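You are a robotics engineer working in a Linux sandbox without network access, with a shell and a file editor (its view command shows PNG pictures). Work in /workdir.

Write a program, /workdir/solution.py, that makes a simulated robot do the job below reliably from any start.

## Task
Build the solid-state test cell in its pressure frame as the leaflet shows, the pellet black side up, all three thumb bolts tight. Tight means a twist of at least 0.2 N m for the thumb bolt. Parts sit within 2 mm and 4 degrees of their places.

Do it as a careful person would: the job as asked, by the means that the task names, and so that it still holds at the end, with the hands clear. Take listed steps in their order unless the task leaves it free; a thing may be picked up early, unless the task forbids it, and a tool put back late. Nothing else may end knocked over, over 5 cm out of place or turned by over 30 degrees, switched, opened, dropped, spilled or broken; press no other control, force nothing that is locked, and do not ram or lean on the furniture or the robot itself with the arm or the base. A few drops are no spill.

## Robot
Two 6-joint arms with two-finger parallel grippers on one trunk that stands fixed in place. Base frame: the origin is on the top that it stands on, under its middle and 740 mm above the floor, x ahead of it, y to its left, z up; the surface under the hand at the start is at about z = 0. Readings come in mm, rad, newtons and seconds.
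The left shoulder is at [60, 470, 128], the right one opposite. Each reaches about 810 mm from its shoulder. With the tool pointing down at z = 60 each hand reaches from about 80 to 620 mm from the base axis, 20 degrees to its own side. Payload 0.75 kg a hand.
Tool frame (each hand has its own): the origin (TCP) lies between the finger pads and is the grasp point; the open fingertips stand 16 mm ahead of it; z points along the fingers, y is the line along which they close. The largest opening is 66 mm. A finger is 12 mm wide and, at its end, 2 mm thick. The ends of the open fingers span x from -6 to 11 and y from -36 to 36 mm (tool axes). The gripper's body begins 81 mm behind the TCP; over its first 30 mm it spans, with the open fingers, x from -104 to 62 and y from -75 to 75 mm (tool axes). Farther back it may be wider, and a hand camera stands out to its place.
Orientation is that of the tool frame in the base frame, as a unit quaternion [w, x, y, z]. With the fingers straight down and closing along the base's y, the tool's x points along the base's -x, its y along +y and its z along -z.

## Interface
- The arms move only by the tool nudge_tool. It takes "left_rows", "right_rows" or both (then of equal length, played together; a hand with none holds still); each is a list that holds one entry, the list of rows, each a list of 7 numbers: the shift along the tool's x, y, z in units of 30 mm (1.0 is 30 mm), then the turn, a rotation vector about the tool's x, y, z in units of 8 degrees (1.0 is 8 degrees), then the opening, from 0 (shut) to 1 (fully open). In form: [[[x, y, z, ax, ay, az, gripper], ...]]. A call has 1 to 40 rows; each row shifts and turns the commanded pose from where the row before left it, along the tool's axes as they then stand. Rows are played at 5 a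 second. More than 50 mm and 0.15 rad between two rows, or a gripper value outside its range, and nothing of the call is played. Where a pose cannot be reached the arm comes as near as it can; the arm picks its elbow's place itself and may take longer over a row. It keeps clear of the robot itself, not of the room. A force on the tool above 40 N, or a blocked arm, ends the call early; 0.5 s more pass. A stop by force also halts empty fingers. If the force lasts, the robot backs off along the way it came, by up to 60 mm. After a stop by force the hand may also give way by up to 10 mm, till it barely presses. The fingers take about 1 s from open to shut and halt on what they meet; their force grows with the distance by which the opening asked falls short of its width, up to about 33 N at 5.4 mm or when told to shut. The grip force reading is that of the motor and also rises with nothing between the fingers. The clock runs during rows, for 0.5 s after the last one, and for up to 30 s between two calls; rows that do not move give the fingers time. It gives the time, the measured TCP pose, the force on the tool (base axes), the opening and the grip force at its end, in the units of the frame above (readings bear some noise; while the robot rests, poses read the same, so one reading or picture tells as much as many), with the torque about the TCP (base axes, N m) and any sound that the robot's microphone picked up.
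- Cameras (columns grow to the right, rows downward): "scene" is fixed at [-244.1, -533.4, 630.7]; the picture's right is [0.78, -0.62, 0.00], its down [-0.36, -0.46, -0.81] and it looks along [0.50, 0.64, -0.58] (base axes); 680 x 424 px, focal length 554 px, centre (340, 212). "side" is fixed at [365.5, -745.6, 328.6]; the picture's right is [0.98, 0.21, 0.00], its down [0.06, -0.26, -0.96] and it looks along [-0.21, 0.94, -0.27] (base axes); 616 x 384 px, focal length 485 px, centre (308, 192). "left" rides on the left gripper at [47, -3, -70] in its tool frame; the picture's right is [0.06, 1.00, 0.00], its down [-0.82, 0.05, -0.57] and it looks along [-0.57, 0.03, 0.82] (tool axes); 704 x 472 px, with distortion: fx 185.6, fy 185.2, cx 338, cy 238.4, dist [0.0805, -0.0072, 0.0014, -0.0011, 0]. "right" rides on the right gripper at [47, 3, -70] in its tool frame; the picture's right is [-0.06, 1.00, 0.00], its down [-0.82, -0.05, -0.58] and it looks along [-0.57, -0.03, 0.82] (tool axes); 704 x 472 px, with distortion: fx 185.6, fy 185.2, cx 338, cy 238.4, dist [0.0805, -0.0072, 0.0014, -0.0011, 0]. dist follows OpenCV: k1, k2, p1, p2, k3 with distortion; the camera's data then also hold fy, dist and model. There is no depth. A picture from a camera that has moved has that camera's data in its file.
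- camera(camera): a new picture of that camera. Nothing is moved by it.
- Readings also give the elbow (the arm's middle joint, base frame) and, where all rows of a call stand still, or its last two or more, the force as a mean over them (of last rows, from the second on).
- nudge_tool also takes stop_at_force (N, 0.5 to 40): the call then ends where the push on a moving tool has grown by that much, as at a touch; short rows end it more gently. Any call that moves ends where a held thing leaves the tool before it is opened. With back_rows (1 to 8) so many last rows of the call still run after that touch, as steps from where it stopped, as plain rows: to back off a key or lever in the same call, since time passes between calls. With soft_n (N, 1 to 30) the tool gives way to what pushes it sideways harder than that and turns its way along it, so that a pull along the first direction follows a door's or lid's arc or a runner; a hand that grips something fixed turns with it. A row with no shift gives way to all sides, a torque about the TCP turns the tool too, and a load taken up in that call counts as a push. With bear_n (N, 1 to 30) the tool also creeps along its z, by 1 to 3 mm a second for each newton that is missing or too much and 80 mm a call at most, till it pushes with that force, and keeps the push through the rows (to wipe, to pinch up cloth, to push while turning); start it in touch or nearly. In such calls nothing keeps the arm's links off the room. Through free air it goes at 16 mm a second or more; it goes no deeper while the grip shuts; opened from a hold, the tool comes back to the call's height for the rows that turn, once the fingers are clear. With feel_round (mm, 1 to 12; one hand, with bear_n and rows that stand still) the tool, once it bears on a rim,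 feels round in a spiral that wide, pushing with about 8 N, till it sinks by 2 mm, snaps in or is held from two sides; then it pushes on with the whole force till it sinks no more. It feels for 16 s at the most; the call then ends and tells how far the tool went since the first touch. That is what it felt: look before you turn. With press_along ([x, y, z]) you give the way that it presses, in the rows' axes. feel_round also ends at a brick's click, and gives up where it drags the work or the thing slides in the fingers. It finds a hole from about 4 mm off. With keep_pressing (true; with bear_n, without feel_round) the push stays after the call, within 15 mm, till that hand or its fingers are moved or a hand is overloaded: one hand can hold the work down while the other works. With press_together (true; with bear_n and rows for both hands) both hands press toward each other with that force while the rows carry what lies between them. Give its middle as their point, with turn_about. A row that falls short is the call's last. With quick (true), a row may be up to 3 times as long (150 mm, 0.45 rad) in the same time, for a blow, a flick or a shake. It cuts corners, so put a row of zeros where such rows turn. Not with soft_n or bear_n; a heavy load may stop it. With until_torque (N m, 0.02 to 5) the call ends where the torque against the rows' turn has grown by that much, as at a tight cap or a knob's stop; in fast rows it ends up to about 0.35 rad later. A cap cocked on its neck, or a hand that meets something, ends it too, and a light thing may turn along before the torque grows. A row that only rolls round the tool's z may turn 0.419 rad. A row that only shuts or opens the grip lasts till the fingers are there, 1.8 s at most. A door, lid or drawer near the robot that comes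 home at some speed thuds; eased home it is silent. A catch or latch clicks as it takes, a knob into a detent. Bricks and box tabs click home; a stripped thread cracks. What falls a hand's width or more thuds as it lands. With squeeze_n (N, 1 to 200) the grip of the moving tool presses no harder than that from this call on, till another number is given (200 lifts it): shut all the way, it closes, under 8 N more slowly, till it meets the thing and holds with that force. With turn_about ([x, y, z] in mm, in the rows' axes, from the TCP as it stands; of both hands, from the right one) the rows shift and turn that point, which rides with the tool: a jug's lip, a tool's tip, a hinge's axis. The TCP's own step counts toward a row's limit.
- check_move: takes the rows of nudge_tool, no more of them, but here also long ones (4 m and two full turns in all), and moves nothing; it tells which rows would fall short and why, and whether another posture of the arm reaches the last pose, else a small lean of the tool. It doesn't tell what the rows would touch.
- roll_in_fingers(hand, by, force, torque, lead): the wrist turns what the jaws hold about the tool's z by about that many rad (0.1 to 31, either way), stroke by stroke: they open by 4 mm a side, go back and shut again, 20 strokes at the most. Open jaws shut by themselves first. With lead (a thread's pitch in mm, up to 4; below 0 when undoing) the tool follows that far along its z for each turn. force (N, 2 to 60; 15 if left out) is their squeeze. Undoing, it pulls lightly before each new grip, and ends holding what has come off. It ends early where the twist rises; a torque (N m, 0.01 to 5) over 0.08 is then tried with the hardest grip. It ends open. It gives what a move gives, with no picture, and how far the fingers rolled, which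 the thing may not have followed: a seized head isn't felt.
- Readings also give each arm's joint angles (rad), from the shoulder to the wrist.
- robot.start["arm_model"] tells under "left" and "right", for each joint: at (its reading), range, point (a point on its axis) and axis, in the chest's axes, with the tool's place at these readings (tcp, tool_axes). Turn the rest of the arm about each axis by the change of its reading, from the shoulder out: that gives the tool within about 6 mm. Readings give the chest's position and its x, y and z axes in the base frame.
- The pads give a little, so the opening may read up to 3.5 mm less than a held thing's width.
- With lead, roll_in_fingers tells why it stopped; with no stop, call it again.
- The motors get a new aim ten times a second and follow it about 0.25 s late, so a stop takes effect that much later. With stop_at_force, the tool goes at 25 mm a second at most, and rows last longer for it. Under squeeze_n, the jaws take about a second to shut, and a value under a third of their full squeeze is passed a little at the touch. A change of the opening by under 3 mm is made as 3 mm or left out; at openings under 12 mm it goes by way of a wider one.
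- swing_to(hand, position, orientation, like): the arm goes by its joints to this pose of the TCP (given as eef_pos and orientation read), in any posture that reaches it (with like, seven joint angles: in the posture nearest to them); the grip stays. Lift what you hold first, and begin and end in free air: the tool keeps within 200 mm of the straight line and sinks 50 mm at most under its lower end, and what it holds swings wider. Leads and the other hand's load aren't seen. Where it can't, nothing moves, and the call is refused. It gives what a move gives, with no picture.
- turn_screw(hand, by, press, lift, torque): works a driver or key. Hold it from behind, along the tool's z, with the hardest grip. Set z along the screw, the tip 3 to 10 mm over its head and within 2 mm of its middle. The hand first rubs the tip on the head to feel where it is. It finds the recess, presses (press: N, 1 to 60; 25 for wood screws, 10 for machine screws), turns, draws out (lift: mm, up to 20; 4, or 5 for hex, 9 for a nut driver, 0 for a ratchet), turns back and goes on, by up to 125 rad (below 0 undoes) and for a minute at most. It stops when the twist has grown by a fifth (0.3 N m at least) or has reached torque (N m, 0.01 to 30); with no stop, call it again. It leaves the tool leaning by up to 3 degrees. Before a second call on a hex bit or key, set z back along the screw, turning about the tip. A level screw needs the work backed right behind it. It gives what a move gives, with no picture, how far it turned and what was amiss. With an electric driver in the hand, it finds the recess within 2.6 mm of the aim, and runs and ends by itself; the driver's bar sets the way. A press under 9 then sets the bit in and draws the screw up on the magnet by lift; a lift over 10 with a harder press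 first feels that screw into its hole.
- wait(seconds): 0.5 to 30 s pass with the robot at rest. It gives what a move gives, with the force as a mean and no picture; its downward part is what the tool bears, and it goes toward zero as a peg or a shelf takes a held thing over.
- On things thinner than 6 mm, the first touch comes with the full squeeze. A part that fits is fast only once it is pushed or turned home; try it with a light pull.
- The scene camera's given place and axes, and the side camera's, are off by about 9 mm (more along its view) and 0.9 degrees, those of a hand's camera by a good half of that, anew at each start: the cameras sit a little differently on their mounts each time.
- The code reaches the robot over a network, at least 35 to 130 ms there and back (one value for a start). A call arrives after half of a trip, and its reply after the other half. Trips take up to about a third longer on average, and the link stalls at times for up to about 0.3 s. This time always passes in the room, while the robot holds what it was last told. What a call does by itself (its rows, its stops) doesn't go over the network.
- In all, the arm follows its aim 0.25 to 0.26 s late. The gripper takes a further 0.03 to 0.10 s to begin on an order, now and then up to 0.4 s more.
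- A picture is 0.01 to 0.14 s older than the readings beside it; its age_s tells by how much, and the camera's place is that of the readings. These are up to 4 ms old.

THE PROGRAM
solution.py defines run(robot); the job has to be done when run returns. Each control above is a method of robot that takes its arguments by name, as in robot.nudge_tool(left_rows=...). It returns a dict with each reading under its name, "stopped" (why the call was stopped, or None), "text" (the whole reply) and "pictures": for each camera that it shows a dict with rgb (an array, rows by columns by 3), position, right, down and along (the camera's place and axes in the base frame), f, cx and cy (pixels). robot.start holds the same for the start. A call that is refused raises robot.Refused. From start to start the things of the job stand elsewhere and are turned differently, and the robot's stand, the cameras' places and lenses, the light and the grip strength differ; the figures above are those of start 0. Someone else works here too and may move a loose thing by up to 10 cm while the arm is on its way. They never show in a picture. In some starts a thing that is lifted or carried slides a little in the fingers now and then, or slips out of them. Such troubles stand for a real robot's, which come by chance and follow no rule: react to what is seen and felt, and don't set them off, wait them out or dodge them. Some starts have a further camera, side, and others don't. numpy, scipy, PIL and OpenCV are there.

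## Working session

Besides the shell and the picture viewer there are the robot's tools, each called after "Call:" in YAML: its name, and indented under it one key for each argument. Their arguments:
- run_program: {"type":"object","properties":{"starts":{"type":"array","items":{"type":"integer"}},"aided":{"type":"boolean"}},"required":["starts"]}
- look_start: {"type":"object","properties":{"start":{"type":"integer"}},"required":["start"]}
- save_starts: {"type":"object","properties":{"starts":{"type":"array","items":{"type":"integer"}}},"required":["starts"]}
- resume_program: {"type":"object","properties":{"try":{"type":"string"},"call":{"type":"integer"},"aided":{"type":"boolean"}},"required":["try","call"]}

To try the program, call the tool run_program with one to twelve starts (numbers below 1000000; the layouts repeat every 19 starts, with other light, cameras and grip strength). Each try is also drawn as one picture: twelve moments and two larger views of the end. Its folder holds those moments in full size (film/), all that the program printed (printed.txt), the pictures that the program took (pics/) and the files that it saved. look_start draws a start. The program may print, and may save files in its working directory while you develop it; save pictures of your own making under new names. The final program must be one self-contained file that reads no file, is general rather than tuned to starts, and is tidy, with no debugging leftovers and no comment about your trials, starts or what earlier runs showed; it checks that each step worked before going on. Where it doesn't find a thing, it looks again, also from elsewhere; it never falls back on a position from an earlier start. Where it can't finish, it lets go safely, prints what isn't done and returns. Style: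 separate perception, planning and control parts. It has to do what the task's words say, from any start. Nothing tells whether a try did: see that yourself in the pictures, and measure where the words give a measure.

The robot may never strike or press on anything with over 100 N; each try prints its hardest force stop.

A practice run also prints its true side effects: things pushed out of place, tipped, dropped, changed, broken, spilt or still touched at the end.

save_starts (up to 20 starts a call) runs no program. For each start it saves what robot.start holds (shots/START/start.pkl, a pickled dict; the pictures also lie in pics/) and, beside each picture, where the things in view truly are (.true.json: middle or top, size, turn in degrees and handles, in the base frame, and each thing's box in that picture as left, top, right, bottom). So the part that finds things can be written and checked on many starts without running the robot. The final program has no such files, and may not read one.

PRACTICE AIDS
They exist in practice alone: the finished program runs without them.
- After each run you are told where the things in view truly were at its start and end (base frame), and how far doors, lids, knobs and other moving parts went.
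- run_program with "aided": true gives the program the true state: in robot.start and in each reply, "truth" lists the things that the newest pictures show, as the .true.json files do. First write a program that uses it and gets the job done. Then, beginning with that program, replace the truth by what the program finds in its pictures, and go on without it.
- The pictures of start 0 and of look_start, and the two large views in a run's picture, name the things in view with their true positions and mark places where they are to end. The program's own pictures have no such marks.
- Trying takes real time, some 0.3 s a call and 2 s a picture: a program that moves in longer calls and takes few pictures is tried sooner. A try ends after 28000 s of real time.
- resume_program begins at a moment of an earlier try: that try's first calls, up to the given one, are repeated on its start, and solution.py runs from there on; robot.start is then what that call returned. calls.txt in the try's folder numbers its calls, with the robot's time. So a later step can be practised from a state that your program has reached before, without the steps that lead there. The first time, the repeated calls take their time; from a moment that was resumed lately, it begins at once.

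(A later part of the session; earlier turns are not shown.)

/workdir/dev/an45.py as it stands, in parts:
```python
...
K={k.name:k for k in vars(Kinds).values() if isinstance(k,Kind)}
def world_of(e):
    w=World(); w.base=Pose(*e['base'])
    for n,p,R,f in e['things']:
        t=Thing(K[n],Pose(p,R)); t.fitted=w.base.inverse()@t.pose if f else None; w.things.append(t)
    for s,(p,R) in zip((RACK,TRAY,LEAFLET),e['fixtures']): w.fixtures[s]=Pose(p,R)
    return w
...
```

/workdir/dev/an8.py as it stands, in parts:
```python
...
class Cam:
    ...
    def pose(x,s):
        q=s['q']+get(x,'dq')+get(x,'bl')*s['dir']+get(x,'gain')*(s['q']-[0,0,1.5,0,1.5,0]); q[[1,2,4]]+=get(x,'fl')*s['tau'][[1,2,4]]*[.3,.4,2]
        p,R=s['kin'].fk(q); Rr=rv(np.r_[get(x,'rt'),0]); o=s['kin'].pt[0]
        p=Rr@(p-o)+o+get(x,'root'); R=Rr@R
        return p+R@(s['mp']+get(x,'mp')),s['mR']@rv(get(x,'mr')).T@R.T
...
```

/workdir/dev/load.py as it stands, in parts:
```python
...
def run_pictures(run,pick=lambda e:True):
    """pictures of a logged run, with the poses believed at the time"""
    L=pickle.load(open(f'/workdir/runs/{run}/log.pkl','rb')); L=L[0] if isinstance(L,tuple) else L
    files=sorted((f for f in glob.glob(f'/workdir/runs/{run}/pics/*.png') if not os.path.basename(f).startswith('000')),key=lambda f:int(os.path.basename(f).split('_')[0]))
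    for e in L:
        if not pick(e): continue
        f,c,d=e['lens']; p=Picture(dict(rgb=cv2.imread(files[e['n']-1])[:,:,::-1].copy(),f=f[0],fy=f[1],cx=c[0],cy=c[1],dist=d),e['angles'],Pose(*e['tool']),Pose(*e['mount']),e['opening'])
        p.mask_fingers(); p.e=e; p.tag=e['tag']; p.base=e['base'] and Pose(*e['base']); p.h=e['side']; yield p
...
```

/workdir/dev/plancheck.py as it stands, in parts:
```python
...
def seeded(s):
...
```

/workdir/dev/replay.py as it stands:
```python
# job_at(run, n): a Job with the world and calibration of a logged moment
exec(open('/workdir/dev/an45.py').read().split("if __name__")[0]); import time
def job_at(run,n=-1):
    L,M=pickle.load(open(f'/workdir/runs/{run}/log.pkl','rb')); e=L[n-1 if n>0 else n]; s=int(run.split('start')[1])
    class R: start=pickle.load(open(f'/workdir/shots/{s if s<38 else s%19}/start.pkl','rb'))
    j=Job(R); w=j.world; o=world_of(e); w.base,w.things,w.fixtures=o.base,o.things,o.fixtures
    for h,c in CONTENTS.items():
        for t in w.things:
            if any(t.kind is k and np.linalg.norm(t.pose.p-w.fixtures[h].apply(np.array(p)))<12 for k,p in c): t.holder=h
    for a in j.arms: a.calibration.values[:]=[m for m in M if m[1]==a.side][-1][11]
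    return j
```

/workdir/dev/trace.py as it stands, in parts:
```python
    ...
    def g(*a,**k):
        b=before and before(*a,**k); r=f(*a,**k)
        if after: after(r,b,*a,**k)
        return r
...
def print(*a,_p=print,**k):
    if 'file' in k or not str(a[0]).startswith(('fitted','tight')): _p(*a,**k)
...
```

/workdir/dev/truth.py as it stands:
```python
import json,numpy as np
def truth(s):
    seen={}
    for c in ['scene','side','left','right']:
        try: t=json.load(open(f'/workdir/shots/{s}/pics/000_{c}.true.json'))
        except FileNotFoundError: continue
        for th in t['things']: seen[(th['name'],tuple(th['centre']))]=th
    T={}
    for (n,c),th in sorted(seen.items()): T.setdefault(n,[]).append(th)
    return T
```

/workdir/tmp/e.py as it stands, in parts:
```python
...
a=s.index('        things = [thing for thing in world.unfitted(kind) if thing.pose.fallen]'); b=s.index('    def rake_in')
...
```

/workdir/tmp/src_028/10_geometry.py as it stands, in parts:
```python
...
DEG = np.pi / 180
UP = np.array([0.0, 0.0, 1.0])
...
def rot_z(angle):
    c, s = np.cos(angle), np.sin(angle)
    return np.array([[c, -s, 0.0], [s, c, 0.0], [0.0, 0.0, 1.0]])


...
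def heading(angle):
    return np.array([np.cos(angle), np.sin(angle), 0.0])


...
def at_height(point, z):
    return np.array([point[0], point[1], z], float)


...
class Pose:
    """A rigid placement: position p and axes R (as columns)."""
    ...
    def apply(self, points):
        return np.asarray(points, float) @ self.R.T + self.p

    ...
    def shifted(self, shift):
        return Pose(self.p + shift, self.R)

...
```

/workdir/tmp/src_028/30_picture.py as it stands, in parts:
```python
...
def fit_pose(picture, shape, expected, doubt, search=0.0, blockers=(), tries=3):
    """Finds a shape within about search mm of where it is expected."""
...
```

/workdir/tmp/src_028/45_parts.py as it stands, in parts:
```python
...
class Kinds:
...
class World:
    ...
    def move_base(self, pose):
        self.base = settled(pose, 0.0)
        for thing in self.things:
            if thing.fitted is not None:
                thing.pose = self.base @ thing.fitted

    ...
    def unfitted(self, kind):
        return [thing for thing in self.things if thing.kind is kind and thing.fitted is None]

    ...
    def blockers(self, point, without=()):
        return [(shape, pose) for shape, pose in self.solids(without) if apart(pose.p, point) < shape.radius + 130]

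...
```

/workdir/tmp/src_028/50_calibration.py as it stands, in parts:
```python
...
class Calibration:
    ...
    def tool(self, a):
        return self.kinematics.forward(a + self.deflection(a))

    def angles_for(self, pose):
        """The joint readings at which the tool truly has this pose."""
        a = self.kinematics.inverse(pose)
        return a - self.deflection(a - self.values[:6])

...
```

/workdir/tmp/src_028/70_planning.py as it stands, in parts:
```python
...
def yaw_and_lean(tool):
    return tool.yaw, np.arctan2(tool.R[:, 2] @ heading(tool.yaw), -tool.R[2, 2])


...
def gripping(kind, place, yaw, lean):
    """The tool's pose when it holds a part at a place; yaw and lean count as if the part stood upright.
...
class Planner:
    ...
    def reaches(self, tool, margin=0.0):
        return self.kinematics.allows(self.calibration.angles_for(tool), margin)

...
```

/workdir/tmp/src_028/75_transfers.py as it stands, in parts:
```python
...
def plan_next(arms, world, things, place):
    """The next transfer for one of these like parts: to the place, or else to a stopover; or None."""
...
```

```bash
cd /workdir; cat > dev/fallplan.py <<'E'
# plans for parts fallen near their own place: fallplan.py KIND LAYOUTS...
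__n=__name__; __name__='x'; exec(open('/workdir/dev/plancheck.py').read())
kn=sys.argv[1]; k=getattr(Kinds,kn); rng=np.random.default_rng(1)
for s in map(int,sys.argv[2:]):
    j=seeded(s); w=j.world; out=[]; t0=time.time()
    for kk,p in j.to_fit:
        if kk is k: break
        th=w.unfitted(kk)[0]; th.fitted=Pose(at_height(p,kk.seat)); w.move_base(w.base)
    th=w.unfitted(k)[0]; home=th.pose; place=w.base@Pose(at_height(p,k.seat))
    for rest in k.shape.rests:
        row=''
        for yaw in range(0,360,45 if rest.tilt<170*DEG else 360):
            th.pose=Pose(at_height(home.p,0)+10*heading(yaw*DEG+.3),rot_z(yaw*DEG+.3))@rest
            t=plan_next(j.arms,w,[th],place)
            row+='-' if t is None else 'D' if t.place is place else 'L' if t.place.fallen else 'U'
        out.append('%d:%s'%(rest.tilt/DEG,row))
    print(s,home.p[:2].round(),*out,'%.0fs'%(time.time()-t0),flush=True)
E
cat dev/load.py; (timeout 560 python3 dev/fallplan.py brass_piston 0 1 2 3 4 5 6 7 8 9 > tmp/f1.txt 2>&1 &); timeout 560 python3 dev/fallplan.py brass_piston 10 11 12 13 14 15 16 17 18; cat tmp/f1.txt
```

```text
import glob,pickle,sys
for f in sorted(glob.glob('/workdir/src/*.py')): exec(compile(open(f).read(),f,'exec'))
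np.set_printoptions(linewidth=220,suppress=True,precision=2)
def old_pictures(run):
    """pictures of the early data runs with nominal poses"""
    L=pickle.load(open(f'/workdir/runs/{run}/log.pkl','rb')); st=L[0]['r']; last=st; out=[]
    K={h:Kinematics(st['arm_model'][h],np.array([0,0,128.])) for h in('left','right')}
    rd=lambda r,h:np.array(r[h+'_joint angles'])[JOINTS]*K[h].signs
    M={h:Pose(st[h+'_eef_pos'],Rotation.from_quat(np.roll(st[h+'_orientation'],-1)).as_matrix()).inverse()@camera_pose(st['pictures'][h]) for h in K}
    for e in L:
        if 'left_eef_pos' in e['r']: last=e['r']
        if e['call']=='camera' and e['kw']['camera'] in K:
            h=e['kw']['camera']; a=rd(last,h)
            p=Picture(e['r']['pictures'][h],a,K[h].forward(a),M[h],last[h+'_opening']); p.h=h; p.tag=e['tag']; p.truth=e['r'].get('truth'); out.append(p)
    return out,K,M,st
def sheet(ims,cols,name):
    ims=list(ims)
    while len(ims)%cols: ims.append(ims[0]*0)
    cv2.imwrite(name,np.vstack([np.hstack(ims[i:i+cols]) for i in range(0,len(ims),cols)]))
def crop(pic,pts,size=300,half=None,extra=(),centre=None):
    uv=pic.project(pts); c=(uv.min(0)+uv.max(0))/2 if centre is None else centre; half=half or np.ptp(uv,axis=0).max()/2+8; k=size/(2*half)
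    A=np.array([[k,0,size/2-k*c[0]],[0,k,size/2-k*c[1]]]); im=cv2.warpAffine(np.ascontiguousarray(pic.rgb[:,:,::-1]),A,(size,size),flags=cv2.INTER_CUBIC)
    for col,P in[((0,0,255),pts)]+list(extra):
        if len(P):
            for u in pic.project(P)@A[:,:2].T+A[:,2]: cv2.circle(im,(int(u[0]*4),int(u[1]*4)),4,col,-1,cv2.LINE_AA,2)
    return im

def old_calibrated(st_,fingers=True):
    P,K,M,st=old_pictures(f'011_start{st_}'); C={h:Calibration(K[h],M[h]) for h in K}
    t=[t for t in st['truth'] if t['name']=='pressure frame base'][0]; base=Pose(at_height(t['centre'],0),rot_z(t['yaw']*DEG))
    def update():
        for p in P: p.tool=C[p.h].tool(p.angles); p.mount=C[p.h].mount; p.mask_fingers()
    if fingers:
        for h in K:
            for p in [p for p in P if p.h==h and p.tag=='survey'][:2]:
                f=find_fingertips(p)
                if f.support>.6: C[h].note_fingers(p,f)
        base=calibrate(list(C.values()),base)
    update()
    for search,doubt in((35,[15]*3+[.05]*3),(4,[3]*3+[.02]*3)):
        for h in K: C[h].base_sightings=[]
        for p in P:
            f=fit_pose(p,BASE,base,doubt,search); p.basefit=f
            if f.support*f.points>(100 if search>10 else 70) and f.support>.75: C[p.h].note_base(p,f)
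        base=calibrate(list(C.values()),base); update()
    return P,C,base,st
def calibrated_pictures():
    D=pickle.load(open('/workdir/tmp/cal.pkl','rb'))
    for s,(P,base,truth) in D.items():
        for p in P: p.start=s; p.base=base; yield p
def revive(p):
    q=Picture(dict(rgb=p.rgb,f=p.focal[0],fy=p.focal[1],cx=p.centre[0],cy=p.centre[1],dist=p.distortion),p.angles,p.tool,p.mount,p.opening); q.mask_fingers()
    for k in('tag','truth','h','start','base'): setattr(q,k,getattr(p,k,None))
    return q

import os
def run_pictures(run,pick=lambda e:True):
    """pictures of a logged run, with the poses believed at the time"""
    L=pickle.load(open(f'/workdir/runs/{run}/log.pkl','rb')); L=L[0] if isinstance(L,tuple) else L
    files=sorted((f for f in glob.glob(f'/workdir/runs/{run}/pics/*.png') if not os.path.basename(f).startswith('000')),key=lambda f:int(os.path.basename(f).split('_')[0]))
    for e in L:
        if not pick(e): continue
        f,c,d=e['lens']; p=Picture(dict(rgb=cv2.imread(files[e['n']-1])[:,:,::-1].copy(),f=f[0],fy=f[1],cx=c[0],cy=c[1],dist=d),e['angles'],Pose(*e['tool']),Pose(*e['mount']),e['opening'])
        p.mask_fingers(); p.e=e; p.tag=e['tag']; p.base=e['base'] and Pose(*e['base']); p.h=e['side']; yield p
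def zoom(p,point,half=45,size=300,label=None,pts=()):
    c=p.project(np.array(point,float)); k=size/(2*half); A=np.array([[-k,0,size/2+k*c[0]],[0,-k,size/2+k*c[1]]])
    im=cv2.warpAffine(np.ascontiguousarray(p.rgb[:,:,::-1]),A,(size,size),flags=cv2.INTER_CUBIC)
    if len(pts):
        for u in p.project(pts)@A[:,:2].T+A[:,2]: cv2.circle(im,(int(u[0]*4),int(u[1]*4)),4,(0,0,255),-1,cv2.LINE_AA,2)
    cv2.putText(im,label or p.tag,(3,12),0,.45,(0,255,255),1); return im

def survey_set(run,calibrated=True):
    """survey pictures with the run's final calibration recovered from its logged base pictures"""
    s=int(run.split('start')[1]); st=pickle.load(open(f'/workdir/shots/{s if s<38 else s%19}/start.pkl','rb'))
    class R: start=st
    W=World(); L=Link(R); A={h:Arm(L,h,W) for h in('left','right')}
    P=list(run_pictures(run,lambda e:e['tag'] in('survey','fingers','base')))
    for h in A: A[h].calibration.nominal_mount=[p for p in P if p.h==h][0].mount
    for p in P: p.arm=A[p.h]
    def update():
        for p in P: p.tool=p.arm.calibration.tool(p.angles); p.mount=p.arm.calibration.mount; p.mask_fingers()
    update()
    for p in P:
        if p.tag=='fingers':
            f=find_fingertips(p)
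            if f.support>.6: p.arm.calibration.note_fingers(p,f)
    C=[a.calibration for a in A.values()]; base=calibrate(C,P[0].base); update()
    if calibrated:
        for search,doubt in((35,[15]*3+[.05]*3),(4,[3]*3+[.02]*3)):
            for c in C: c.base_sightings=[]
            for p in P:
                if p.tag=='base' or calibrated=='all':
                    f=fit_pose(p,BASE,base,doubt,search)
                    if f.support*f.points>70 and f.support>.7: p.arm.calibration.note_base(p,f)
            base=calibrate(C,base); update()
    return P,A,base
10 [500. 212.] 51:DDDDDDUU 90:LUULUULL 180:L 38s
11 [104. 138.] 51:DD-LLL-D 90:UU-LLL-U 180:L 319s
12 [139. 333.] 51:D-LLLUDD 90:U-LLL-UU 180:L 162s
13 [199. 281.] 51:DDDUUDDD 90:UULLLLUU 180:L 17s
14 [275. 335.] 51:DDDUDDDD 90:UUULUUUU 180:L 23s
0 [318. 545.] 51:DDDDUDDD 90:UUUULUUU 180:L 23s
1 [203. 141.] 51:DDUUUUDD 90:UULLLLUU 180:L 108s
2 [ 271. -115.] 51:DDDDDLLU 90:UULLULLL 180:L 53s
```

```bash
cd /workdir; pkill -f fallplan; cat tmp/f1.txt; grep -n -E 'TAKE|SEAT|RECOVER|STOP|SOUND|found|GIVE' runs/028_start106/notes.txt | cut -c1-150 | tail -62; grep -B22 -m2 'SEAT thumb bolt False' runs/028_start106/notes.txt | cut -c1-200
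```

```text
0 [318. 545.] 51:DDDDUDDD 90:UUUULUUU 180:L 23s
1 [203. 141.] 51:DDUUUUDD 90:UULLLLUU 180:L 108s
2 [ 271. -115.] 51:DDDDDLLU 90:UULLULLL 180:L 53s
66: 380 TAKE cell body left -4 [231.72, 315.24, 0.0] 0
81: 437 SEAT cell body True
82: 437 TAKE steel jacket left 65 [-63.34, 170.39, 0.0] 0
90: 479 TAKE steel jacket left 12 [79.84, 224.37, 0.0] 0
105: 537 SEAT steel jacket True
106: 537 TAKE pellet left -4 [202.57, 161.43, 22.0] 0
122: 596 SEAT pellet True
123: 596 TAKE upper seal ring left -4 [203.1, 116.92, 22.0] 0
127: 616 STOP stopped in row 4 (left hand): the held thing left the tool; the commanded pose is now the measured one
128: 616 RECOVER the left arm was stopped: stopped in row 4 (left hand): the held thing left the tool; the commanded pose is now the measured one
129: 621 TAKE upper seal ring left -4 [203.37, 117.07, 22.0] 0
146: 669 SEAT upper seal ring True
147: 669 TAKE brass piston left 12 [105.9, 138.27, 0.0] 0
162: 715 SEAT brass piston True
163: 715 TAKE black cap left -20 [90.04, 46.96, 0.0] 0
178: 759 SEAT black cap True
179: 759 TAKE spacer sleeve right 0 [125.89, -320.58, 8.0] 0
191: 809 SEAT spacer sleeve True
192: 809 TAKE spacer sleeve right -12 [145.21, -272.05, 8.0] 0
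204: 852 SEAT spacer sleeve True
205: 852 TAKE spacer sleeve right 0 [164.74, -223.8, 8.0] 0
217: 898 SEAT spacer sleeve True
218: 898 TAKE pressure plate right 54 [-32.3, -313.06, 0.0] 0
219: 907 RECOVER the right arm was stopped: out of reach
220: 913 TAKE pressure plate right 54 [-32.3, -313.06, 0.0] 0
221: 917 RECOVER the right arm was stopped: out of reach
222: 922 TAKE pressure plate right 54 [-32.3, -313.06, 0.0] 0
224: 930 RECOVER the right arm was stopped: out of reach
225: 936 TAKE pressure plate right 54 [-31.76, -313.95, 0.0] 0
226: 941 RECOVER the right arm was stopped: out of reach
227: 946 TAKE pressure plate right 54 [-31.76, -313.95, 0.0] 0
228: 950 RECOVER the right arm was stopped: out of reach
229: 955 TAKE pressure plate right 54 [-31.76, -313.95, 0.0] 0
230: 959 RECOVER the right arm was stopped: out of reach
231: 964 TAKE pressure plate right 61 [-31.76, -313.95, 0.0] 0
239:1006 TAKE pressure plate right 0 [305.06, -399.0, 0.0] 0
251:1055 SEAT pressure plate True
252:1055 TAKE thumb bolt right 0 [171.01, -341.97, 3.5] 0
278:1161 SEAT thumb bolt True
279:1161 TAKE thumb bolt right 12 [208.01, -241.29, 3.5] 0
296:1229 SEAT thumb bolt True
297:1229 TAKE thumb bolt right 0 [190.31, -292.67, 3.5] 0
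317:1309 SEAT thumb bolt False
318:1309 RECOVER the thumb bolt is not where it was
325:1329 found thumb bolt [187.24, -116.45, 13.81] tilt 0.0 yaw -96.27 middle [187.24, -116.45, 73.31] near [188.71, -116.56, 13.81]
326:1329 TAKE thumb bolt right 0 [187.24, -116.45, 13.81] 0
346:1409 SEAT thumb bolt False
347:1409 RECOVER the thumb bolt is not where it was
355:1431 found thumb bolt [187.95, -117.12, 13.69] tilt 0.0 yaw -96.17 middle [187.95, -117.12, 73.19] near [188.36, -116.39, 13.69]
356:1431 TAKE thumb bolt right 0 [187.95, -117.12, 13.69] 0
376:1503 SEAT thumb bolt False
377:1503 RECOVER the thumb bolt is not where it was
385:1524 found thumb bolt [187.75, -117.21, 13.71] tilt 0.0 yaw -95.9 middle [187.75, -117.21, 73.21] near [188.3, -116.53, 13.71]
386:1524 TAKE thumb bolt right 0 [187.75, -117.21, 13.71] 0
406:1609 SEAT thumb bolt False
407:1609 RECOVER the thumb bolt is not where it was
414:1630 found thumb bolt [187.58, -117.12, 13.66] tilt 0.0 yaw -95.95 middle [187.58, -117.12, 73.16] near [188.09, -116.92, 13.66]
415:1630 TAKE thumb bolt right 0 [187.58, -117.12, 13.66] 0
435:1711 SEAT thumb bolt True
467:1945 STOP stopped in row 10 (right hand): the torque grew by the amount asked; the commanded pose is now the measured one
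492:2108 STOP stopped in row 15 (right hand): the torque grew by the amount asked; the commanded pose is now the measured one
518:2297 STOP stopped in row 3 (left hand): the torque grew by the amount asked; the commanded pose is now the measured one
1229   fitted thumb bolt [40.12, -22.89, 13.11] 0.09 0.7 62
1229 SEAT thumb bolt True
1229 TAKE thumb bolt right 0 [190.31, -292.67, 3.5] 0
1234   loose #147 [-0.6, 0.24, -0.13] 0.65 93 [-0.07, 0.1, -0.08]
1239   loose #148 [0.01, -0.09, -0.19] 0.74 100 
1241   loose #149 [0.27, 0.11, -0.13] 0.77 79 
1244   hold [3.29, 0.26, 126.94] 24.7 17.6
1251   held #150 [-1.43, 0.66, 0.07] [-0.41, -0.66, 0.0] 0.93 90 z 134.13
1254   held #151 [-1.12, -0.27, -0.11] [0.1, -0.58, 0.01] 0.7 88 z 133.91
1254   tip #151 [-0.5, 0.0, -0.01]
1256   base #151 [-0.0, -0.2, 0.26, 0.07]
1256   fitted pressure plate [0.83, 1.07, 101.26] 0.01 0.62 85
1296   feed 100.7 44 end -101.0(0.9,1.1)6N | 2.5(0.5,-0.6)1 2.2(0.8,0.4)0 0.6(-1.0,-1.0)-1 -1.5(-0.5,0.3)0 -2.5(0.3,-0.8)1 -2.7(0.6,-0.0)-1 -3.9(-0.0,-1.1)2 -5.2(0.1,-0.5)1 -6.6(0.4,-0.2)1 -6.8(0.3,-0
1296   held #152 [-0.71, -0.12, 0.42] [0.05, 0.24, -0.0] 0.98 38 z 13.81
1296   base #152 [0.8, -0.74, 0.6, -0.14]
1296   fitted pressure plate [2.23, 1.72, 101.68] 0.06 0.52 66
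1303   base #153 [-0.39, 0.56, 0.74, 0.09]
1303   fitted pressure plate [2.0, 1.2, 102.03] 0.07 0.69 102
1303   fitted thumb bolt [0.71, 44.32, 14.18] 0.06 0.87 61
1309   base #154 [0.2, -0.42, 0.45, -0.08]
1309   fitted pressure plate [1.13, 0.33, 101.56] 0.25 0.54 129
1309   fitted thumb bolt [1.42, 47.86, 14.65] 0.11 0.74 62
1309 SEAT thumb bolt False
--
1329   fallen 27.0 0.2 [193.63, -194.21, 86.5] 180.0 85.94
1329 found thumb bolt [187.24, -116.45, 13.81] tilt 0.0 yaw -96.27 middle [187.24, -116.45, 73.31] near [188.71, -116.56, 13.81]
1329 TAKE thumb bolt right 0 [187.24, -116.45, 13.81] 0
1349   loose #158 [1.05, -0.14, -0.66] 0.88 60 [0.0, 0.1, -0.09]
1355   loose #159 [0.16, 0.42, 0.37] 0.88 60 
1357   loose #160 [-0.25, -0.17, 0.12] 0.96 38 
1360   hold [1.72, 0.15, 126.59] 24.7 17.6
1366   held #161 [-0.3, -0.98, 1.03] [0.53, 0.08, 0.0] 0.94 91 z 131.49
1369   held #162 [-0.73, -0.21, 0.33] [0.14, -0.28, -0.0] 0.79 91 z 131.27
1369   tip #162 [0.51, 0.0, 0.01]
1371   base #162 [-0.34, 0.13, 0.36, -0.0]
1371   fitted pressure plate [0.86, 1.08, 101.36] 0.02 0.65 76
1396   feed 100.7 25 end -101.4(0.1,1.7)6N | 4.6(-0.5,-1.1)0 3.6(0.4,1.0)1 1.9(0.4,0.4)0 0.2(-0.0,-0.7)0 -1.3(0.1,-0.7)-0 -2.8(0.1,-0.5)2 -5.2(-0.0,-0.4)1 -7.0(-0.1,-0.7)1 -9.1(-0.2,-0.7)1 -11.3(-0.1,
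1396   held #163 [-0.77, -0.21, 0.25] [0.01, 0.21, 0.0] 0.99 39 z 13.69
1396   base #163 [0.16, -0.02, 0.43, -0.12]
1396   fitted pressure plate [2.02, 1.26, 101.66] 0.08 0.54 68
1402   base #164 [-0.12, 0.09, -0.06, 0.1]
1402   fitted pressure plate [1.72, 0.64, 101.21] 0.02 0.65 103
1402   fitted thumb bolt [0.47, 44.29, 13.57] 0.09 0.88 61
1409   base #165 [0.1, -0.3, 0.46, -0.08]
1409   fitted pressure plate [1.17, 0.07, 101.59] 0.23 0.56 131
1409   fitted thumb bolt [1.35, 48.47, 14.66] 0.09 0.74 62
1409 SEAT thumb bolt False
```

```bash
cd /workdir; python3 - <<'E'
import sys
exec(open('/workdir/dev/replay.py').read())
L,M=pickle.load(open('runs/028_start106/log.pkl','rb'))
n=[e['n'] for e in L if e['step']=='pressure plate'][0]
j=job_at('028_start106',n); w=j.world; th=w.unfitted(Kinds.plate)[0]; a=j.arms[1]
print(a.kinematics.low,a.kinematics.high)
for m in M:
    if 900<m[6]<925: print(m[0],m[1],round(m[6]),m[3],m[5])
t=plan_next(j.arms,w,[th],w.base@Pose(UP*101.)); g=t.grip; print(g.lean/DEG,g.yaw/DEG)
for T in (gripping(g.kind,th.pose,g.yaw,g.lean),g.tool(th.pose,0)):
    for h in (0,35): print(T.p,a.calibration.angles_for(T.shifted(UP*h)),a.planner.reaches(T.shifted(UP*h),.012))
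E
grep -B1 -A12 'TAKE thumb' runs/028_start92/notes.txt | cut -c1-160 | head -70
```

```text
[-1.12 -1.82  0.34 -3.05 -1.83 -3.05] [1.33 1.22 3.11 3.05 2.2  3.05]
swing left 909 [ 0.21 -0.43  1.84 -0.05  1.73 -0.  ] [ 0.21 -0.42  1.85 -0.04  1.73 -0.  ]
swing right 910 [ 1.29 -0.07  2.53  0.66  1.45 -2.54] [ 1.29 -0.06  2.53  0.65  1.44 -2.54]
play right 910 [ 1.29 -0.07  2.53  0.66  1.45 -2.54] [ 1.29 -0.06  2.53  0.65  1.44 -2.54]
play right 912 [ 1.29 -0.19  2.48  0.65  1.57 -2.44] [ 1.29 -0.17  2.49  0.64  1.56 -2.45]
swing right 913 [ 1.29 -0.19  2.48  0.65  1.57 -2.44] [ 1.29 -0.17  2.49  0.64  1.56 -2.44]
swing left 918 [ 0.21 -0.43  1.84 -0.05  1.73 -0.  ] [ 0.21 -0.42  1.85 -0.04  1.73 -0.  ]
swing right 919 [ 1.3  -0.06  2.53  0.66  1.44 -2.55] [ 1.29 -0.05  2.53  0.65  1.43 -2.55]
play right 920 [ 1.3  -0.06  2.53  0.66  1.44 -2.55] [ 1.29 -0.05  2.53  0.65  1.44 -2.55]
play right 922 [ 1.3  -0.18  2.48  0.65  1.56 -2.44] [ 1.3  -0.17  2.49  0.65  1.56 -2.45]
swing right 922 [ 1.3  -0.18  2.48  0.65  1.56 -2.44] [ 1.3  -0.17  2.49  0.65  1.56 -2.45]
54.0 201.0
[ -24.78 -310.17   32.31] [ 1.29  0.13  2.56  0.69  1.28 -2.69] True
[ -24.78 -310.17   32.31] [ 1.29 -0.01  2.54  0.66  1.4  -2.58] True
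[ -26.64 -310.89   32.31] [ 1.29  0.13  2.57  0.69  1.27 -2.69] True
[ -26.64 -310.89   32.31] [ 1.29 -0.01  2.54  0.66  1.39 -2.58] True
 956 SEAT pressure plate True
 956 TAKE thumb bolt right 35 [444.11, -218.04, 3.5] 0
 968   loose #121 [-0.28, 1.53, -0.19] 0.32 118 [-0.17, 0.09, -0.04]
 968 RECOVER the thumb bolt is not where it was
 986   search 85 27.0 0.78 [420.51, -160.97, 0.0]
 986   search 13 119 0.07 [563.14, -147.75, 0.0]
 986   search 13 119 0.27 [442.4, -218.94, 27.0]
 986   fallen 0.0 0.23 [537.93, -98.15, 8.42] 84.76 -179.31
 986   fallen 27.0 0.32 [452.19, -225.5, 86.5] 180.0 -166.62
 986 found thumb bolt [442.89, -217.68, 3.5] tilt 0.0 yaw -93.58 middle [442.89, -217.68, 63.0] near [444.11, -218.04, 3.5]
 986 TAKE thumb bolt right 35 [446.48, -165.57, 3.5] 0
1003   loose #125 [-1.93, -1.22, 1.77] 0.51 120 [-0.39, 0.08, 0.01]
1008   loose #126 [0.75, 0.65, -0.19] 0.54 125 
1013   loose #127 [-0.15, 0.3, 0.19] 0.5 105 
1015   hold [69.93, 0.54, 107.87] 24.8 15.8
1025   held #128 [-0.09, 1.22, 0.25] [-0.78, 0.24, 0.54] 0.77 114 z 132.41
1025   tip #128 [-2.11, 0.0, 1.44]
1028   base #128 None
1028   fitted pressure plate [0.43, -0.94, 100.78] 0.05 0.68 106
1050   feed 100.7 20 end -100.3(-0.3,0.3)9N | 2.9(0.1,0.1)1 0.3(-0.1,-0.3)2 -0.2(0.1,0.4)0 -1.0(-0.0,0.4)1 -2.8(0.1,0.2)1 -4.0(0.2,0.7)2 -6.7(0.0,-0.3)1 -8.8(-0
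1050   held #129 [-0.55, -0.17, 0.9] [0.03, 0.09, -0.02] 0.89 43 z 14.29
1050   base #129 None
1050   fitted pressure plate [0.23, -0.8, 100.71] 0.1 0.68 144
--
1057 SEAT thumb bolt True
1057 TAKE thumb bolt left 45 [447.21, -112.93, 3.5] 0
1073   loose #131 [1.91, -0.99, -1.89] 0.38 118 [0.06, 0.08, -0.07]
1073 RECOVER the thumb bolt is not where it was
1102   search 85 27.0 0.86 [420.44, -163.23, 0.0]
1102   search 13 119 0.09 [459.93, -267.66, 0.0]
1102   search 13 119 0.26 [448.26, -110.63, 27.0]
1102   fallen 0.0 0.23 [452.11, -83.37, 8.42] 84.76 -3.93
1102   fallen 27.0 0.26 [408.05, -136.17, 35.42] 84.76 86.31
1102 found thumb bolt [445.47, -112.51, 3.5] tilt 0.0 yaw -93.58 middle [445.47, -112.51, 63.0] near [447.21, -112.93, 3.5]
1102 TAKE thumb bolt right 40 [445.47, -112.51, 3.5] 0
1122   loose #135 [1.36, 0.49, 0.11] 0.56 120 [-0.23, 0.07, -0.02]
1127   loose #136 [-1.04, -1.26, 1.38] 0.56 122 
1130   loose #137 [0.36, -0.14, 0.02] 0.63 104 
1133   hold [77.62, -0.14, 101.43] 24.8 16.1
1141   held #138 [0.33, -0.29, -0.41] [0.17, 0.11, -0.14] 0.45 114 z 132.27
1144   held #139 [0.2, -0.84, -0.28] [0.47, 0.1, -0.39] 0.61 114 z 131.64
1144   tip #139 [-3.16, 0.0, 2.56]
1147   base #139 None
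1147   fitted pressure plate [0.12, -1.88, 100.94] 0.01 0.96 19
1169   feed 100.7 19 end -99.9(0.3,0.5)5N | 1.7(1.1,0.4)2 -1.0(0.5,0.7)1 -3.7(0.3,0.2)1 -3.8(-0.1,-0.9)2 -7.6(0.0,-1.0)2 -10.0(-0.0,-0.6)2 -11.5(0.3,0.2)1 -12.3
1169   held #140 [-0.25, -0.17, 0.91] [-0.01, -0.09, 0.01] 0.85 42 z 14.58
1169   base #140 None
--
1175 SEAT thumb bolt True
1175 TAKE thumb bolt right 25 [442.89, -217.68, 3.5] 0
1180   loose #142 [0.13, 0.29, 0.1] 0.33 114 [-0.18, 0.07, -0.04]
1180 RECOVER the thumb bolt is not where it was
1199   search 85 27.0 0.85 [420.71, -161.16, 0.0]
1199   search 13 119 0.09 [562.82, -130.31, 0.0]
1199   search 13 119 0.27 [442.11, -218.38, 27.0]
1199   fallen 0.0 0.26 [467.49, -164.51, 8.42] 84.76 -96.01
1199   fallen 27.0 0.29 [451.72, -226.36, 86.5] 180.0 -112.89
1199 found thumb bolt [443.02, -217.77, 3.5] tilt 0.0 yaw -93.58 middle [443.02, -217.77, 63.0] near [442.89, -217.68, 3.5]
1199 TAKE thumb bolt right 25 [443.02, -217.77, 3.5] 0
1214   loose #146 [0.13, 1.69, -0.72] 0.62 114 [-0.4, 0.07, 0.02]
1219   loose #147 [-0.48, -0.95, 1.69] 0.46 119 
1228   loose #148 [-0.57, -0.34, 0.36] 0.6 99 
1230   hold [52.18, 0.73, 116.59] 24.8 17.6
1239   held #149 [-0.94, 0.8, 0.73] [-0.58, -0.18, 0.27] 0.88 111 z 132.46
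1241   held #150 [-1.19, -0.17, 0.77] [0.1, -0.61, -0.04] 0.87 111 z 131.78
1241   tip #150 [0.46, 0.0, -0.21]
1244   base #150 [-0.01, -0.87, -0.78, 0.11]
1244   fitted pressure plate [-0.67, -1.55, 100.32] 0.13 0.59 133
1277   feed 100.7 32 end -99.9(1.6,0.4)8N | 2.1(1.2,-2.4)0 1.6(0.4,-1.9)1 1.9(0.8,-0.9)-2 0.6(-0.8,-0.9)1 -1.1(-0.1,-0.8)2 -3.8(-0.1,-0.5)1 -5.8(-0.1,-0.8)0 -5.
1277   held #151 [-0.75, 0.06, 0.21] [-0.03, 0.15, 0.01] 0.95 41 z 14.48
```

```bash
cd /workdir; sed -n 1,200p src/60_search.py; python3 dev/zl.py 028_start92 70 'thumb bolt' 121 131 142; cat dev/zl.py
```

```text
# =====================================================================
# Perception: searching the table
# =====================================================================

TABLE = (np.array([-170.0, -640.0]), np.array([640.0, 640.0]))


def around(point, reach):
    return point[:2] - reach, point[:2] + reach


class Chart:
    """The edges that pictures show at one height, beside the known solids, merged into a plan view.

    An edge is a vector of twice its angle. Things are looked for on the floor: the table or a solid's top."""

    CELL = 2.0

    def __init__(self, pictures, height, region, solids=(), floor=0.0):
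        self.corner, self.solids, self.floor = region[0], solids, floor
        xs, ys = (np.arange(low, high, self.CELL) for low, high in zip(*region))
        grid = np.stack(np.meshgrid(xs, ys, [height], indexing="ij"), axis=-1)[:, :, 0]
        edges, weights = np.zeros(grid.shape[:2] + (3,), np.float32), np.zeros(grid.shape[:2], np.float32)
        for picture in pictures:
            pixels, sight = picture.project(grid).astype(np.float32), picture.camera.p - grid
            shown = picture.shows(pixels) * cv2.remap(picture.unexplained(solids, floor), pixels, None, cv2.INTER_NEAREST)
            steepness = sight[..., 2] / np.linalg.norm(sight, axis=-1)
            weight = cv2.erode((shown * (steepness > 0.45) * steepness ** 3).astype(np.float32), np.ones((3, 3), np.uint8))
            plan = cv2.remap(cv2.GaussianBlur(picture.colours, (0, 0), 0.7), pixels, None, cv2.INTER_LINEAR)
            gx, gy = (cv2.Sobel(plan, -1, *order) / (4 * plan[:, :, :1] + 320) for order in ((0, 1), (1, 0)))
            double = np.dstack([(gx * gx - gy * gy).sum(axis=2), 2 * (gx * gy).sum(axis=2)])
            strength = np.sqrt(np.linalg.norm(double, axis=2))
            edges += np.dstack([unit(double), strength > 0.05]) * (np.minimum(strength / 0.12, 1.0) * weight)[..., None]
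            weights += weight
        edges /= np.maximum(weights, 0.15)[..., None]
        self.edges, self.strength = edges[:, :, :2], edges[:, :, 2]

    def places(self, curves, period, count):
        """The poses on the floor at which a flat outline, which repeats with this turn, lies best on the edges."""
        points, tangents = curves
        half = int(np.linalg.norm(points[:, :2], axis=1).max() / self.CELL) + 2
        padded = np.pad(self.edges, ((half, half), (half, half), (0, 0)))
        yaws = np.arange(0.0, period, 1.5 / half) if period else np.zeros(1)
        best, best_yaw = np.full(self.edges.shape[:2], -1.0), np.zeros(self.edges.shape[:2])
        for yaw in yaws:
            cells = np.round((points @ rot_z(yaw).T)[:, :2] / self.CELL).astype(int) + half
            double = 2 * (np.arctan2(tangents[:, 1], tangents[:, 0]) + yaw) + np.pi
            stamp = np.zeros((2 * half + 1, 2 * half + 1, 2), np.float32)
            np.add.at(stamp, tuple(cells.T), np.c_[np.cos(double), np.sin(double)] / len(points))
            score = cv2.matchTemplate(padded, stamp, cv2.TM_CCORR)
            best_yaw[score > best], best = yaw, np.maximum(best, score)
        return self.peaks(best, best_yaw, 0.4 * half * self.CELL, count)

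    def spots(self, radius, count):
        """The places on the floor where edges of any direction crowd within a radius."""
        disc = cv2.getStructuringElement(cv2.MORPH_ELLIPSE, (2 * int(radius / self.CELL) + 1,) * 2)
        crowding = cv2.filter2D(self.strength, -1, disc / disc.sum())
        return self.peaks(crowding, 0.0 * crowding, radius, count)

    def peaks(self, scores, yaws, spacing, count):
        peaks = np.argwhere((scores == cv2.dilate(scores, np.ones((9, 9), np.uint8))) & (scores > 0.12))
        kept = []
        for cell in sorted(map(tuple, peaks), key=lambda cell: -scores[cell])[:600]:
            point = at_height(self.corner + self.CELL * np.array(cell), self.floor)
            if (len(kept) < count and all(apart(point, other.p) > spacing for other in kept)
                    and abs(floor_under(point, self.solids) - self.floor) < 0.6):
                kept.append(Pose(point, rot_z(yaws[cell])))
        return kept


def best_views(pictures, shape, pose, count, blockers=()):
    """The pictures that show most of a shape, largest."""
    def worth(picture):
        points, _ = visible_outline(picture, shape, pose, blockers)
        share = len(points) / len(shape.outline(pose.local(picture.camera.p))[0])
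        sight = picture.camera.p - pose.p
        return (share > 0.4) * share ** 2 * sight[2] / (sight @ sight)

    rated = sorted(((worth(picture), i) for i, picture in enumerate(pictures)), reverse=True)
    return [pictures[i] for value, i in rated[:count] if value > 0]


def examine(pictures, shape, pose, turn=0.001, slack=4.0, blockers=()):
    """Fits a shape that rests near a pose, in several pictures at once."""
    fits = [fit_pose(picture, shape, pose, [slack, slack, 1.0, 0.003, 0.003, turn], slack, blockers, 1 if slack > 4 else 3)
            for picture in pictures]
    if not fits:
        return Fit(pose)
    changes, supports = np.array([pose.change_to(fit.pose) for fit in fits]), np.array([fit.support for fit in fits])
    change = np.average(changes, axis=0, weights=supports ** 3 + 1e-6) * [1, 1, 0, 0, 0, 1]
    agreed = supports * np.exp(-(np.linalg.norm(changes[:, :2] - change[:2], axis=1) / 6.0) ** 2)
    return Fit(pose.varied(change), float(np.sort(agreed)[-2:].mean()), max(fit.points for fit in fits))


@lru_cache(maxsize=40)
def table_colour(picture):
    grid = np.stack(np.meshgrid(np.arange(-60.0, 420, 12), np.arange(-400.0, 400, 12), [0.0]), axis=-1).reshape(-1, 3)
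    pixels = picture.project(grid)
    colours = picture.rgb[tuple(pixels[picture.shows(pixels)][:, ::-1].round().astype(int).T)] + 1.0
    if len(colours) < 20:
        return np.array([115.0, 130.0, 105.0])
    greenness = colours[:, 1] / colours[:, [0, 2]].max(axis=1) * (colours[:, 1] > 45)
    return np.median(colours[greenness >= np.median(greenness)], axis=0)


def tints(picture, points):
    """Lightness, redness and yellowness at each point, beside those of the table; and which points show."""
    pixels = picture.project(points)
    shown = picture.shows(pixels)
    columns, rows = (pixels * shown[:, None]).round().astype(int).T
    r, g, b = np.log((picture.rgb[rows, columns] + 8.0) / (table_colour(picture) + 8.0)).T
    return np.c_[(r + g + b) / 3, r - g, (r + g) / 2 - b], shown


def tint(picture, points):
    values, shown = tints(picture, points)
    return np.median(values[shown], axis=0) if shown.any() else np.full(3, 9.0)


def clutter(pictures, cloud):
    """The points of the table's top, away from all that is known, that most pictures show brighter or in another hue."""
    grid = np.array(list(product(np.arange(0.0, 500, 12), np.arange(-480.0, 481, 12), [0.0])))
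    grid = grid[KDTree(cloud[:, :2]).query(grid[:, :2])[0] > 22.0]
    votes = np.zeros(len(grid))
    for picture in pictures:
        values, shown = tints(picture, grid)
        odd = (values[:, 0] > 0.25) | (np.abs(values[:, 1:]) > [0.09, 0.16]).any(axis=1)
        votes += shown * unit(picture.camera.p - grid)[:, 2] ** 4 * np.where(odd, 1.0, -1.0)
    return grid[votes > 0]


class Look:
    """How a shape shows from above: its edge at one height, and the tint, with its spread, at some points."""

    def __init__(self, shape, level, period, probe, usual, spread):
        self.shape, self.level, self.period = shape, level, period
        self.probe, self.usual, self.spread = probe[0], np.array(usual), np.array(spread)
        self.edge = tuple(part[np.abs(shape.edges[0][:, 2] - level) < 1.0] for part in shape.edges)

    def likeness(self, pictures, pose):
        """Of brass, the best picture counts: glare washes out its colour in some."""
        probe, spread = (self.shape.core, self.spread * [1.5, 1.1, 1.1]) if pose.fallen else (self.probe, self.spread)
        excesses = [np.abs(tint(picture, pose.apply(probe)) - self.usual) / spread - 0.6 for picture in pictures]
        likenesses = [np.exp(-np.square(np.maximum(excess, 0.0)).sum()) for excess in excesses] or [0.0]
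        return float(max(likenesses) if self.shape is BRASS_PISTON else np.median(likenesses))


LOOKS = {look.shape: look for look in (
    Look(BASE, BASE_TOP, 90 * DEG, circle(30, BASE_TOP), (0.0, 0.1, -0.1), (3.0, 0.15, 0.25)),
    Look(LEAFLET, 4.0, 180 * DEG, segment((30, -190, 56), (30, 190, 56)), (0.3, 0.12, -0.04), (0.6, 0.1, 0.15)),
    Look(RACK, 27.0, 180 * DEG, segment((-70, 0, 27), (70, 0, 27)), (-0.08, -0.02, -0.29), (0.4, 0.1, 0.15)),
    Look(TRAY, 14.0, 180 * DEG, segment((-85, 19, 14), (85, 19, 14)), (-0.03, -0.02, -0.29), (0.4, 0.1, 0.15)),
    Look(PLATE, PLATE_TOP, 120 * DEG, circle(24, PLATE_TOP), (-0.05, -0.14, -0.58), (0.5, 0.2, 0.3)),
    Look(CUP, 14.0, 0.0, circle(10, 11), (0.55, 0.1, -0.08), (0.4, 0.1, 0.15)),
    Look(CAP, 14.0, 0.0, circle(12, 14), (-0.55, 0.11, -0.11), (0.6, 0.1, 0.15)),
    Look(BODY, 38.0, 0.0, circle(13.4, 38), (0.17, 0.21, 0.22), (0.4, 0.1, 0.2)),
    Look(BRASS_PISTON, 23.5, 0.0, circle(9, 24), (-0.2, 0.3, 1.0), (1.0, 0.25, 0.6)),
    Look(JACKET, 24.0, 0.0, circle(8, 22), (-0.7, 0.02, -0.02), (0.8, 0.12, 0.18)),
    Look(STEEL_PISTON, 12.0, 0.0, circle(12, 12), (0.0, 0.09, -0.1), (1.0, 0.1, 0.16)),
    Look(RING, 3.2, 0.0, circle(9, 4), (0.0, 0.8, 0.5), (0.9, 0.28, 0.5)),
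    Look(PELLET, 6.2, 0.0, circle(3, 6), (-0.65, 0.13, -0.08), (0.6, 0.15, 0.2)),
    Look(SLEEVE, 91.0, 0.0, circle(5.2, 91), (0.5, 0.12, -0.05), (0.5, 0.12, 0.18)),
    Look(BOLT, 119.0, 0.0, circle(8, 119), (0.0, 0.09, -0.1), (1.2, 0.12, 0.2)))}


def recognise(pictures, shape, pose, solids, slack=4.0):
    """Examines a shape near a pose, by its outline and its colour."""
    look = LOOKS[shape]
    blockers = [(other, place) for other, place in solids if apart(place.p, pose.p) < other.radius + 100]
    views = best_views(pictures, shape, pose, 6 if shape is BRASS_PISTON else 3, blockers)
    fit = examine(views[:3], shape, pose, 0.05 if look.period or pose.fallen else 0.001, slack, blockers)
    fit.support *= look.likeness(views, fit.pose)
    return fit


def recognise_best(pictures, shape, poses, solids):
    rough = sorted((recognise(pictures, shape, pose, solids, 7.0) for pose in poses), key=lambda fit: -fit.support)
    return best_of(recognise(pictures, shape, fit.pose, solids) for fit in rough[:3])


def floor_under(point, solids):
    return max([place.p[2] + shape.height for shape, place in solids
                if shape.distance(place.local(point)[None, :2])[0] < 4.0], default=0.0)


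def search(pictures, shape, region, solids, floor=0.0):
    """The best sighting of a shape that stands upright on the table, or on a known solid of this height."""
    look = LOOKS[shape]
    places = Chart(pictures, floor + look.level, region, solids, floor).places(look.edge, look.period, 6)
    return recognise_best(pictures, shape, places, solids)


def search_fallen(pictures, shape, region, solids, floor):
    """The best sighting of a round part that lies on its side or on its head."""
    poses = []
    for rest in shape.rests:
        middle = rest.apply(UP * shape.height / 2)
        chart = Chart(pictures, floor + middle[2], region, solids, floor)
121 [ 440.9  -220.04  165.81] [31.22 35.12] [ 0.61 -0.    1.92 -0.07  0.61  0.13]
131 [ 444.55 -107.9   168.07] [-55.7   45.11] [-0.98  0.78  0.76  0.01  0.85 -0.09]
142 [ 441.45 -217.69  166.79] [31.15 25.18] [ 0.61  0.08  1.75 -0.05  0.86  0.11]
# zl.py RUN half kindname n... : loose part's believed outline in the pictures
exec(open('/workdir/dev/an45.py').read().split("if __name__")[0])
run,half,name=sys.argv[1],int(sys.argv[2]),sys.argv[3]; ns=list(map(int,sys.argv[4:])); ims=[]
for p in run_pictures(run,lambda e:e['n'] in ns):
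    w=world_of(p.e); th=min([t for t in w.things if name in t.kind.name and t.fitted is None],key=lambda t:np.linalg.norm(t.pose.apply(UP*t.kind.shape.height/2)-p.tool.p))
    pts,_=visible_outline(p,th.kind.shape,th.pose,[])
    ims.append(zoom(p,th.pose.apply(UP*th.kind.shape.height/2),half,400,'%d %s'%(p.e['n'],p.tag),pts[::2]))
    print(p.e['n'],p.tool.p,np.array(yaw_and_lean(p.tool))/DEG,p.angles)
sheet(ims,min(3,len(ims)),'/workdir/tmp/z.png')
```

View /workdir/tmp/z.png

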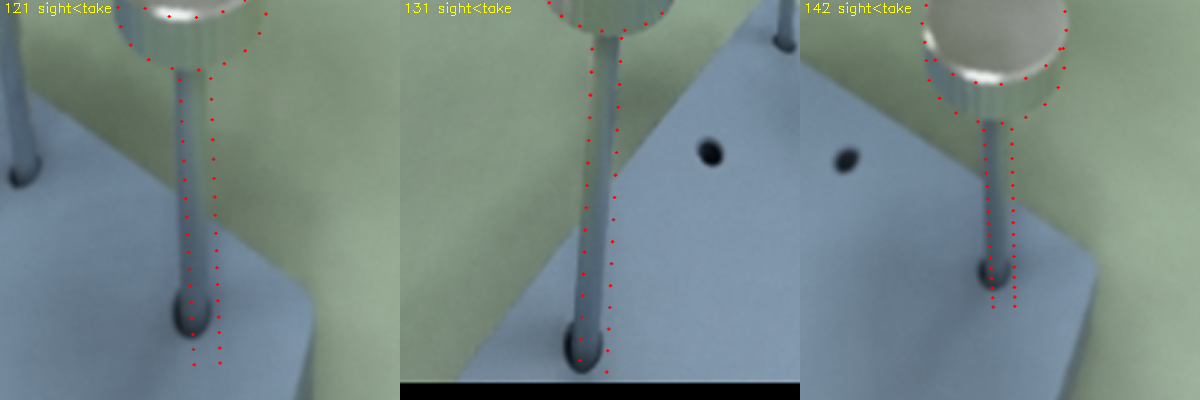

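```bash
cd /workdir; cat > tmp/c1.py <<'E'
exec(open('/workdir/dev/replay.py').read())
R=[]
for run in sorted(glob.glob('runs/02[78]_start*')):
    run=run[5:]
    for p in run_pictures(run,lambda e:e['tag']=='sight<take' and e['step'] in('thumb bolt','spacer sleeve') and e['opening']>60):
        w=world_of(p.e); k=K[p.e['step']]; th=min(w.unfitted(k),key=lambda t:np.linalg.norm(t.pose.apply(UP*k.shape.height)-p.tool.p))
        if th.pose.fallen: continue
        row=[]
        for td in (0.001,0.008,0.015):
            f=fit_pose(p,k.shape,th.pose,[5.6,5.6,0.7+1.5*yaw_and_lean(p.tool)[1]**2,td,td,.001],8.,w.blockers(th.pose.p,[th]))
            row+=[f.support,f.pose.tilt/DEG,*(f.pose.apply(UP*k.shape.height)-th.pose.apply(UP*k.shape.height))[:2]]
        # without the part
        f=fit_pose(p,k.shape,th.pose.shifted(24*p.tool.R[:,1]),[5.6,5.6,1.,td,td,.001],8.,w.blockers(th.pose.p,[th]))
        R.append([k is Kinds.bolt]+row+[f.support])
        if row[0]<.55: print(run,p.e['n'],k.name,np.array(row),round(f.support,2))
R=np.array(R)
for b in (0,1):
    S=R[R[:,0]==b]; print(b,len(S)); print(np.percentile(S[:,[1,5,9,10,13]],[0,5,25,50,95,100],axis=0))
E
python3 tmp/c1.py
```

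```text
027_start81 117 thumb bolt [ 0.46  0.05 -1.51 -0.31  0.64  1.17  0.18 -0.64  0.63  1.41  0.19 -0.74] 0.13
027_start81 127 thumb bolt [ 0.39  0.03 -1.32 -0.13  0.45  1.02 -0.34 -0.71  0.44  1.28 -0.31 -0.85] 0.18
027_start81 138 thumb bolt [ 0.49  0.02 -0.35  0.88  0.56  0.5   0.18  0.32  0.58  1.04  0.42 -0.06] 0.13
027_start83 123 thumb bolt [ 0.53  0.05  0.58 -0.18  0.84  1.21  0.68 -0.38  0.84  1.29  0.75 -0.39] 0.19
027_start85 158 thumb bolt [ 0.54  0.09 -3.59  3.36  0.89  1.18 -3.62  2.51  0.89  1.33 -3.62  2.46] 0.2
027_start88 123 thumb bolt [ 0.53  0.06 -0.27  1.27  0.81  1.33 -0.75 -0.39  0.82  1.45 -0.77 -0.52] 0.2
027_start88 137 thumb bolt [ 0.52  0.06  0.08  0.42  0.65  0.76 -0.24 -0.59  0.65  1.04 -0.12 -0.52] 0.12
028_start106 140 thumb bolt [ 0.49  0.05 -0.21 -0.5   0.7   1.25 -1.45  0.01  0.74  1.63 -1.79  0.04] 0.15
028_start107 123 thumb bolt [ 0.48  0.06  0.15  0.93  0.72  1.2  -0.01 -0.54  0.75  1.43  0.05 -0.73] 0.17
028_start107 137 thumb bolt [ 0.54  0.06  2.96 -6.27  0.64  0.82  3.01 -6.89  0.66  1.18  3.11 -6.89] 0.13
028_start112 136 thumb bolt [ 0.51  0.01  2.53 -0.22  0.61  0.8   3.52 -0.86  0.64  0.96  3.57 -1.  ] 0.12
028_start79 146 thumb bolt [ 0.48  0.01 -1.27 -1.64  0.46  0.39 -1.35 -1.41  0.46  0.63 -1.41 -1.33] 0.14
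028_start84 131 thumb bolt [0.5  0.07 0.77 2.69 0.76 1.6  0.25 0.85 0.77 2.06 0.22 0.75] 0.19
028_start92 121 thumb bolt [ 0.33  0.06 -0.21  1.43  0.52  1.19 -0.92 -0.05  0.53  1.37 -0.79 -0.01] 0.15
028_start92 125 thumb bolt [ 0.51  0.03 -1.89 -1.26  0.61  0.92 -0.24  0.49  0.62  1.52 -0.02  0.75] 0.11
028_start92 131 thumb bolt [ 0.38  0.06  1.81 -1.07  0.76  1.45  0.1  -0.61  0.76  1.74  0.14 -0.75] 0.05
028_start92 142 thumb bolt [ 0.33  0.06  0.18  0.18  0.54  1.01  0.22 -0.05  0.54  1.21  0.32 -0.03] 0.08
0 55
[[0.87 0.86 0.87 0.03 0.06]
 [0.91 0.91 0.91 0.09 0.08]
 [0.93 0.93 0.93 0.18 0.16]
 [0.96 0.97 0.97 0.24 0.25]
 [0.99 0.99 0.99 0.46 0.34]
 [1.   1.   1.   0.58 0.39]]
1 71
[[0.33 0.45 0.44 0.09 0.05]
 [0.42 0.55 0.56 0.33 0.08]
 [0.56 0.68 0.68 0.47 0.12]
 [0.62 0.78 0.78 0.93 0.14]
 [0.9  0.9  0.91 1.63 0.22]
 [0.92 0.95 0.94 2.06 0.26]]
```

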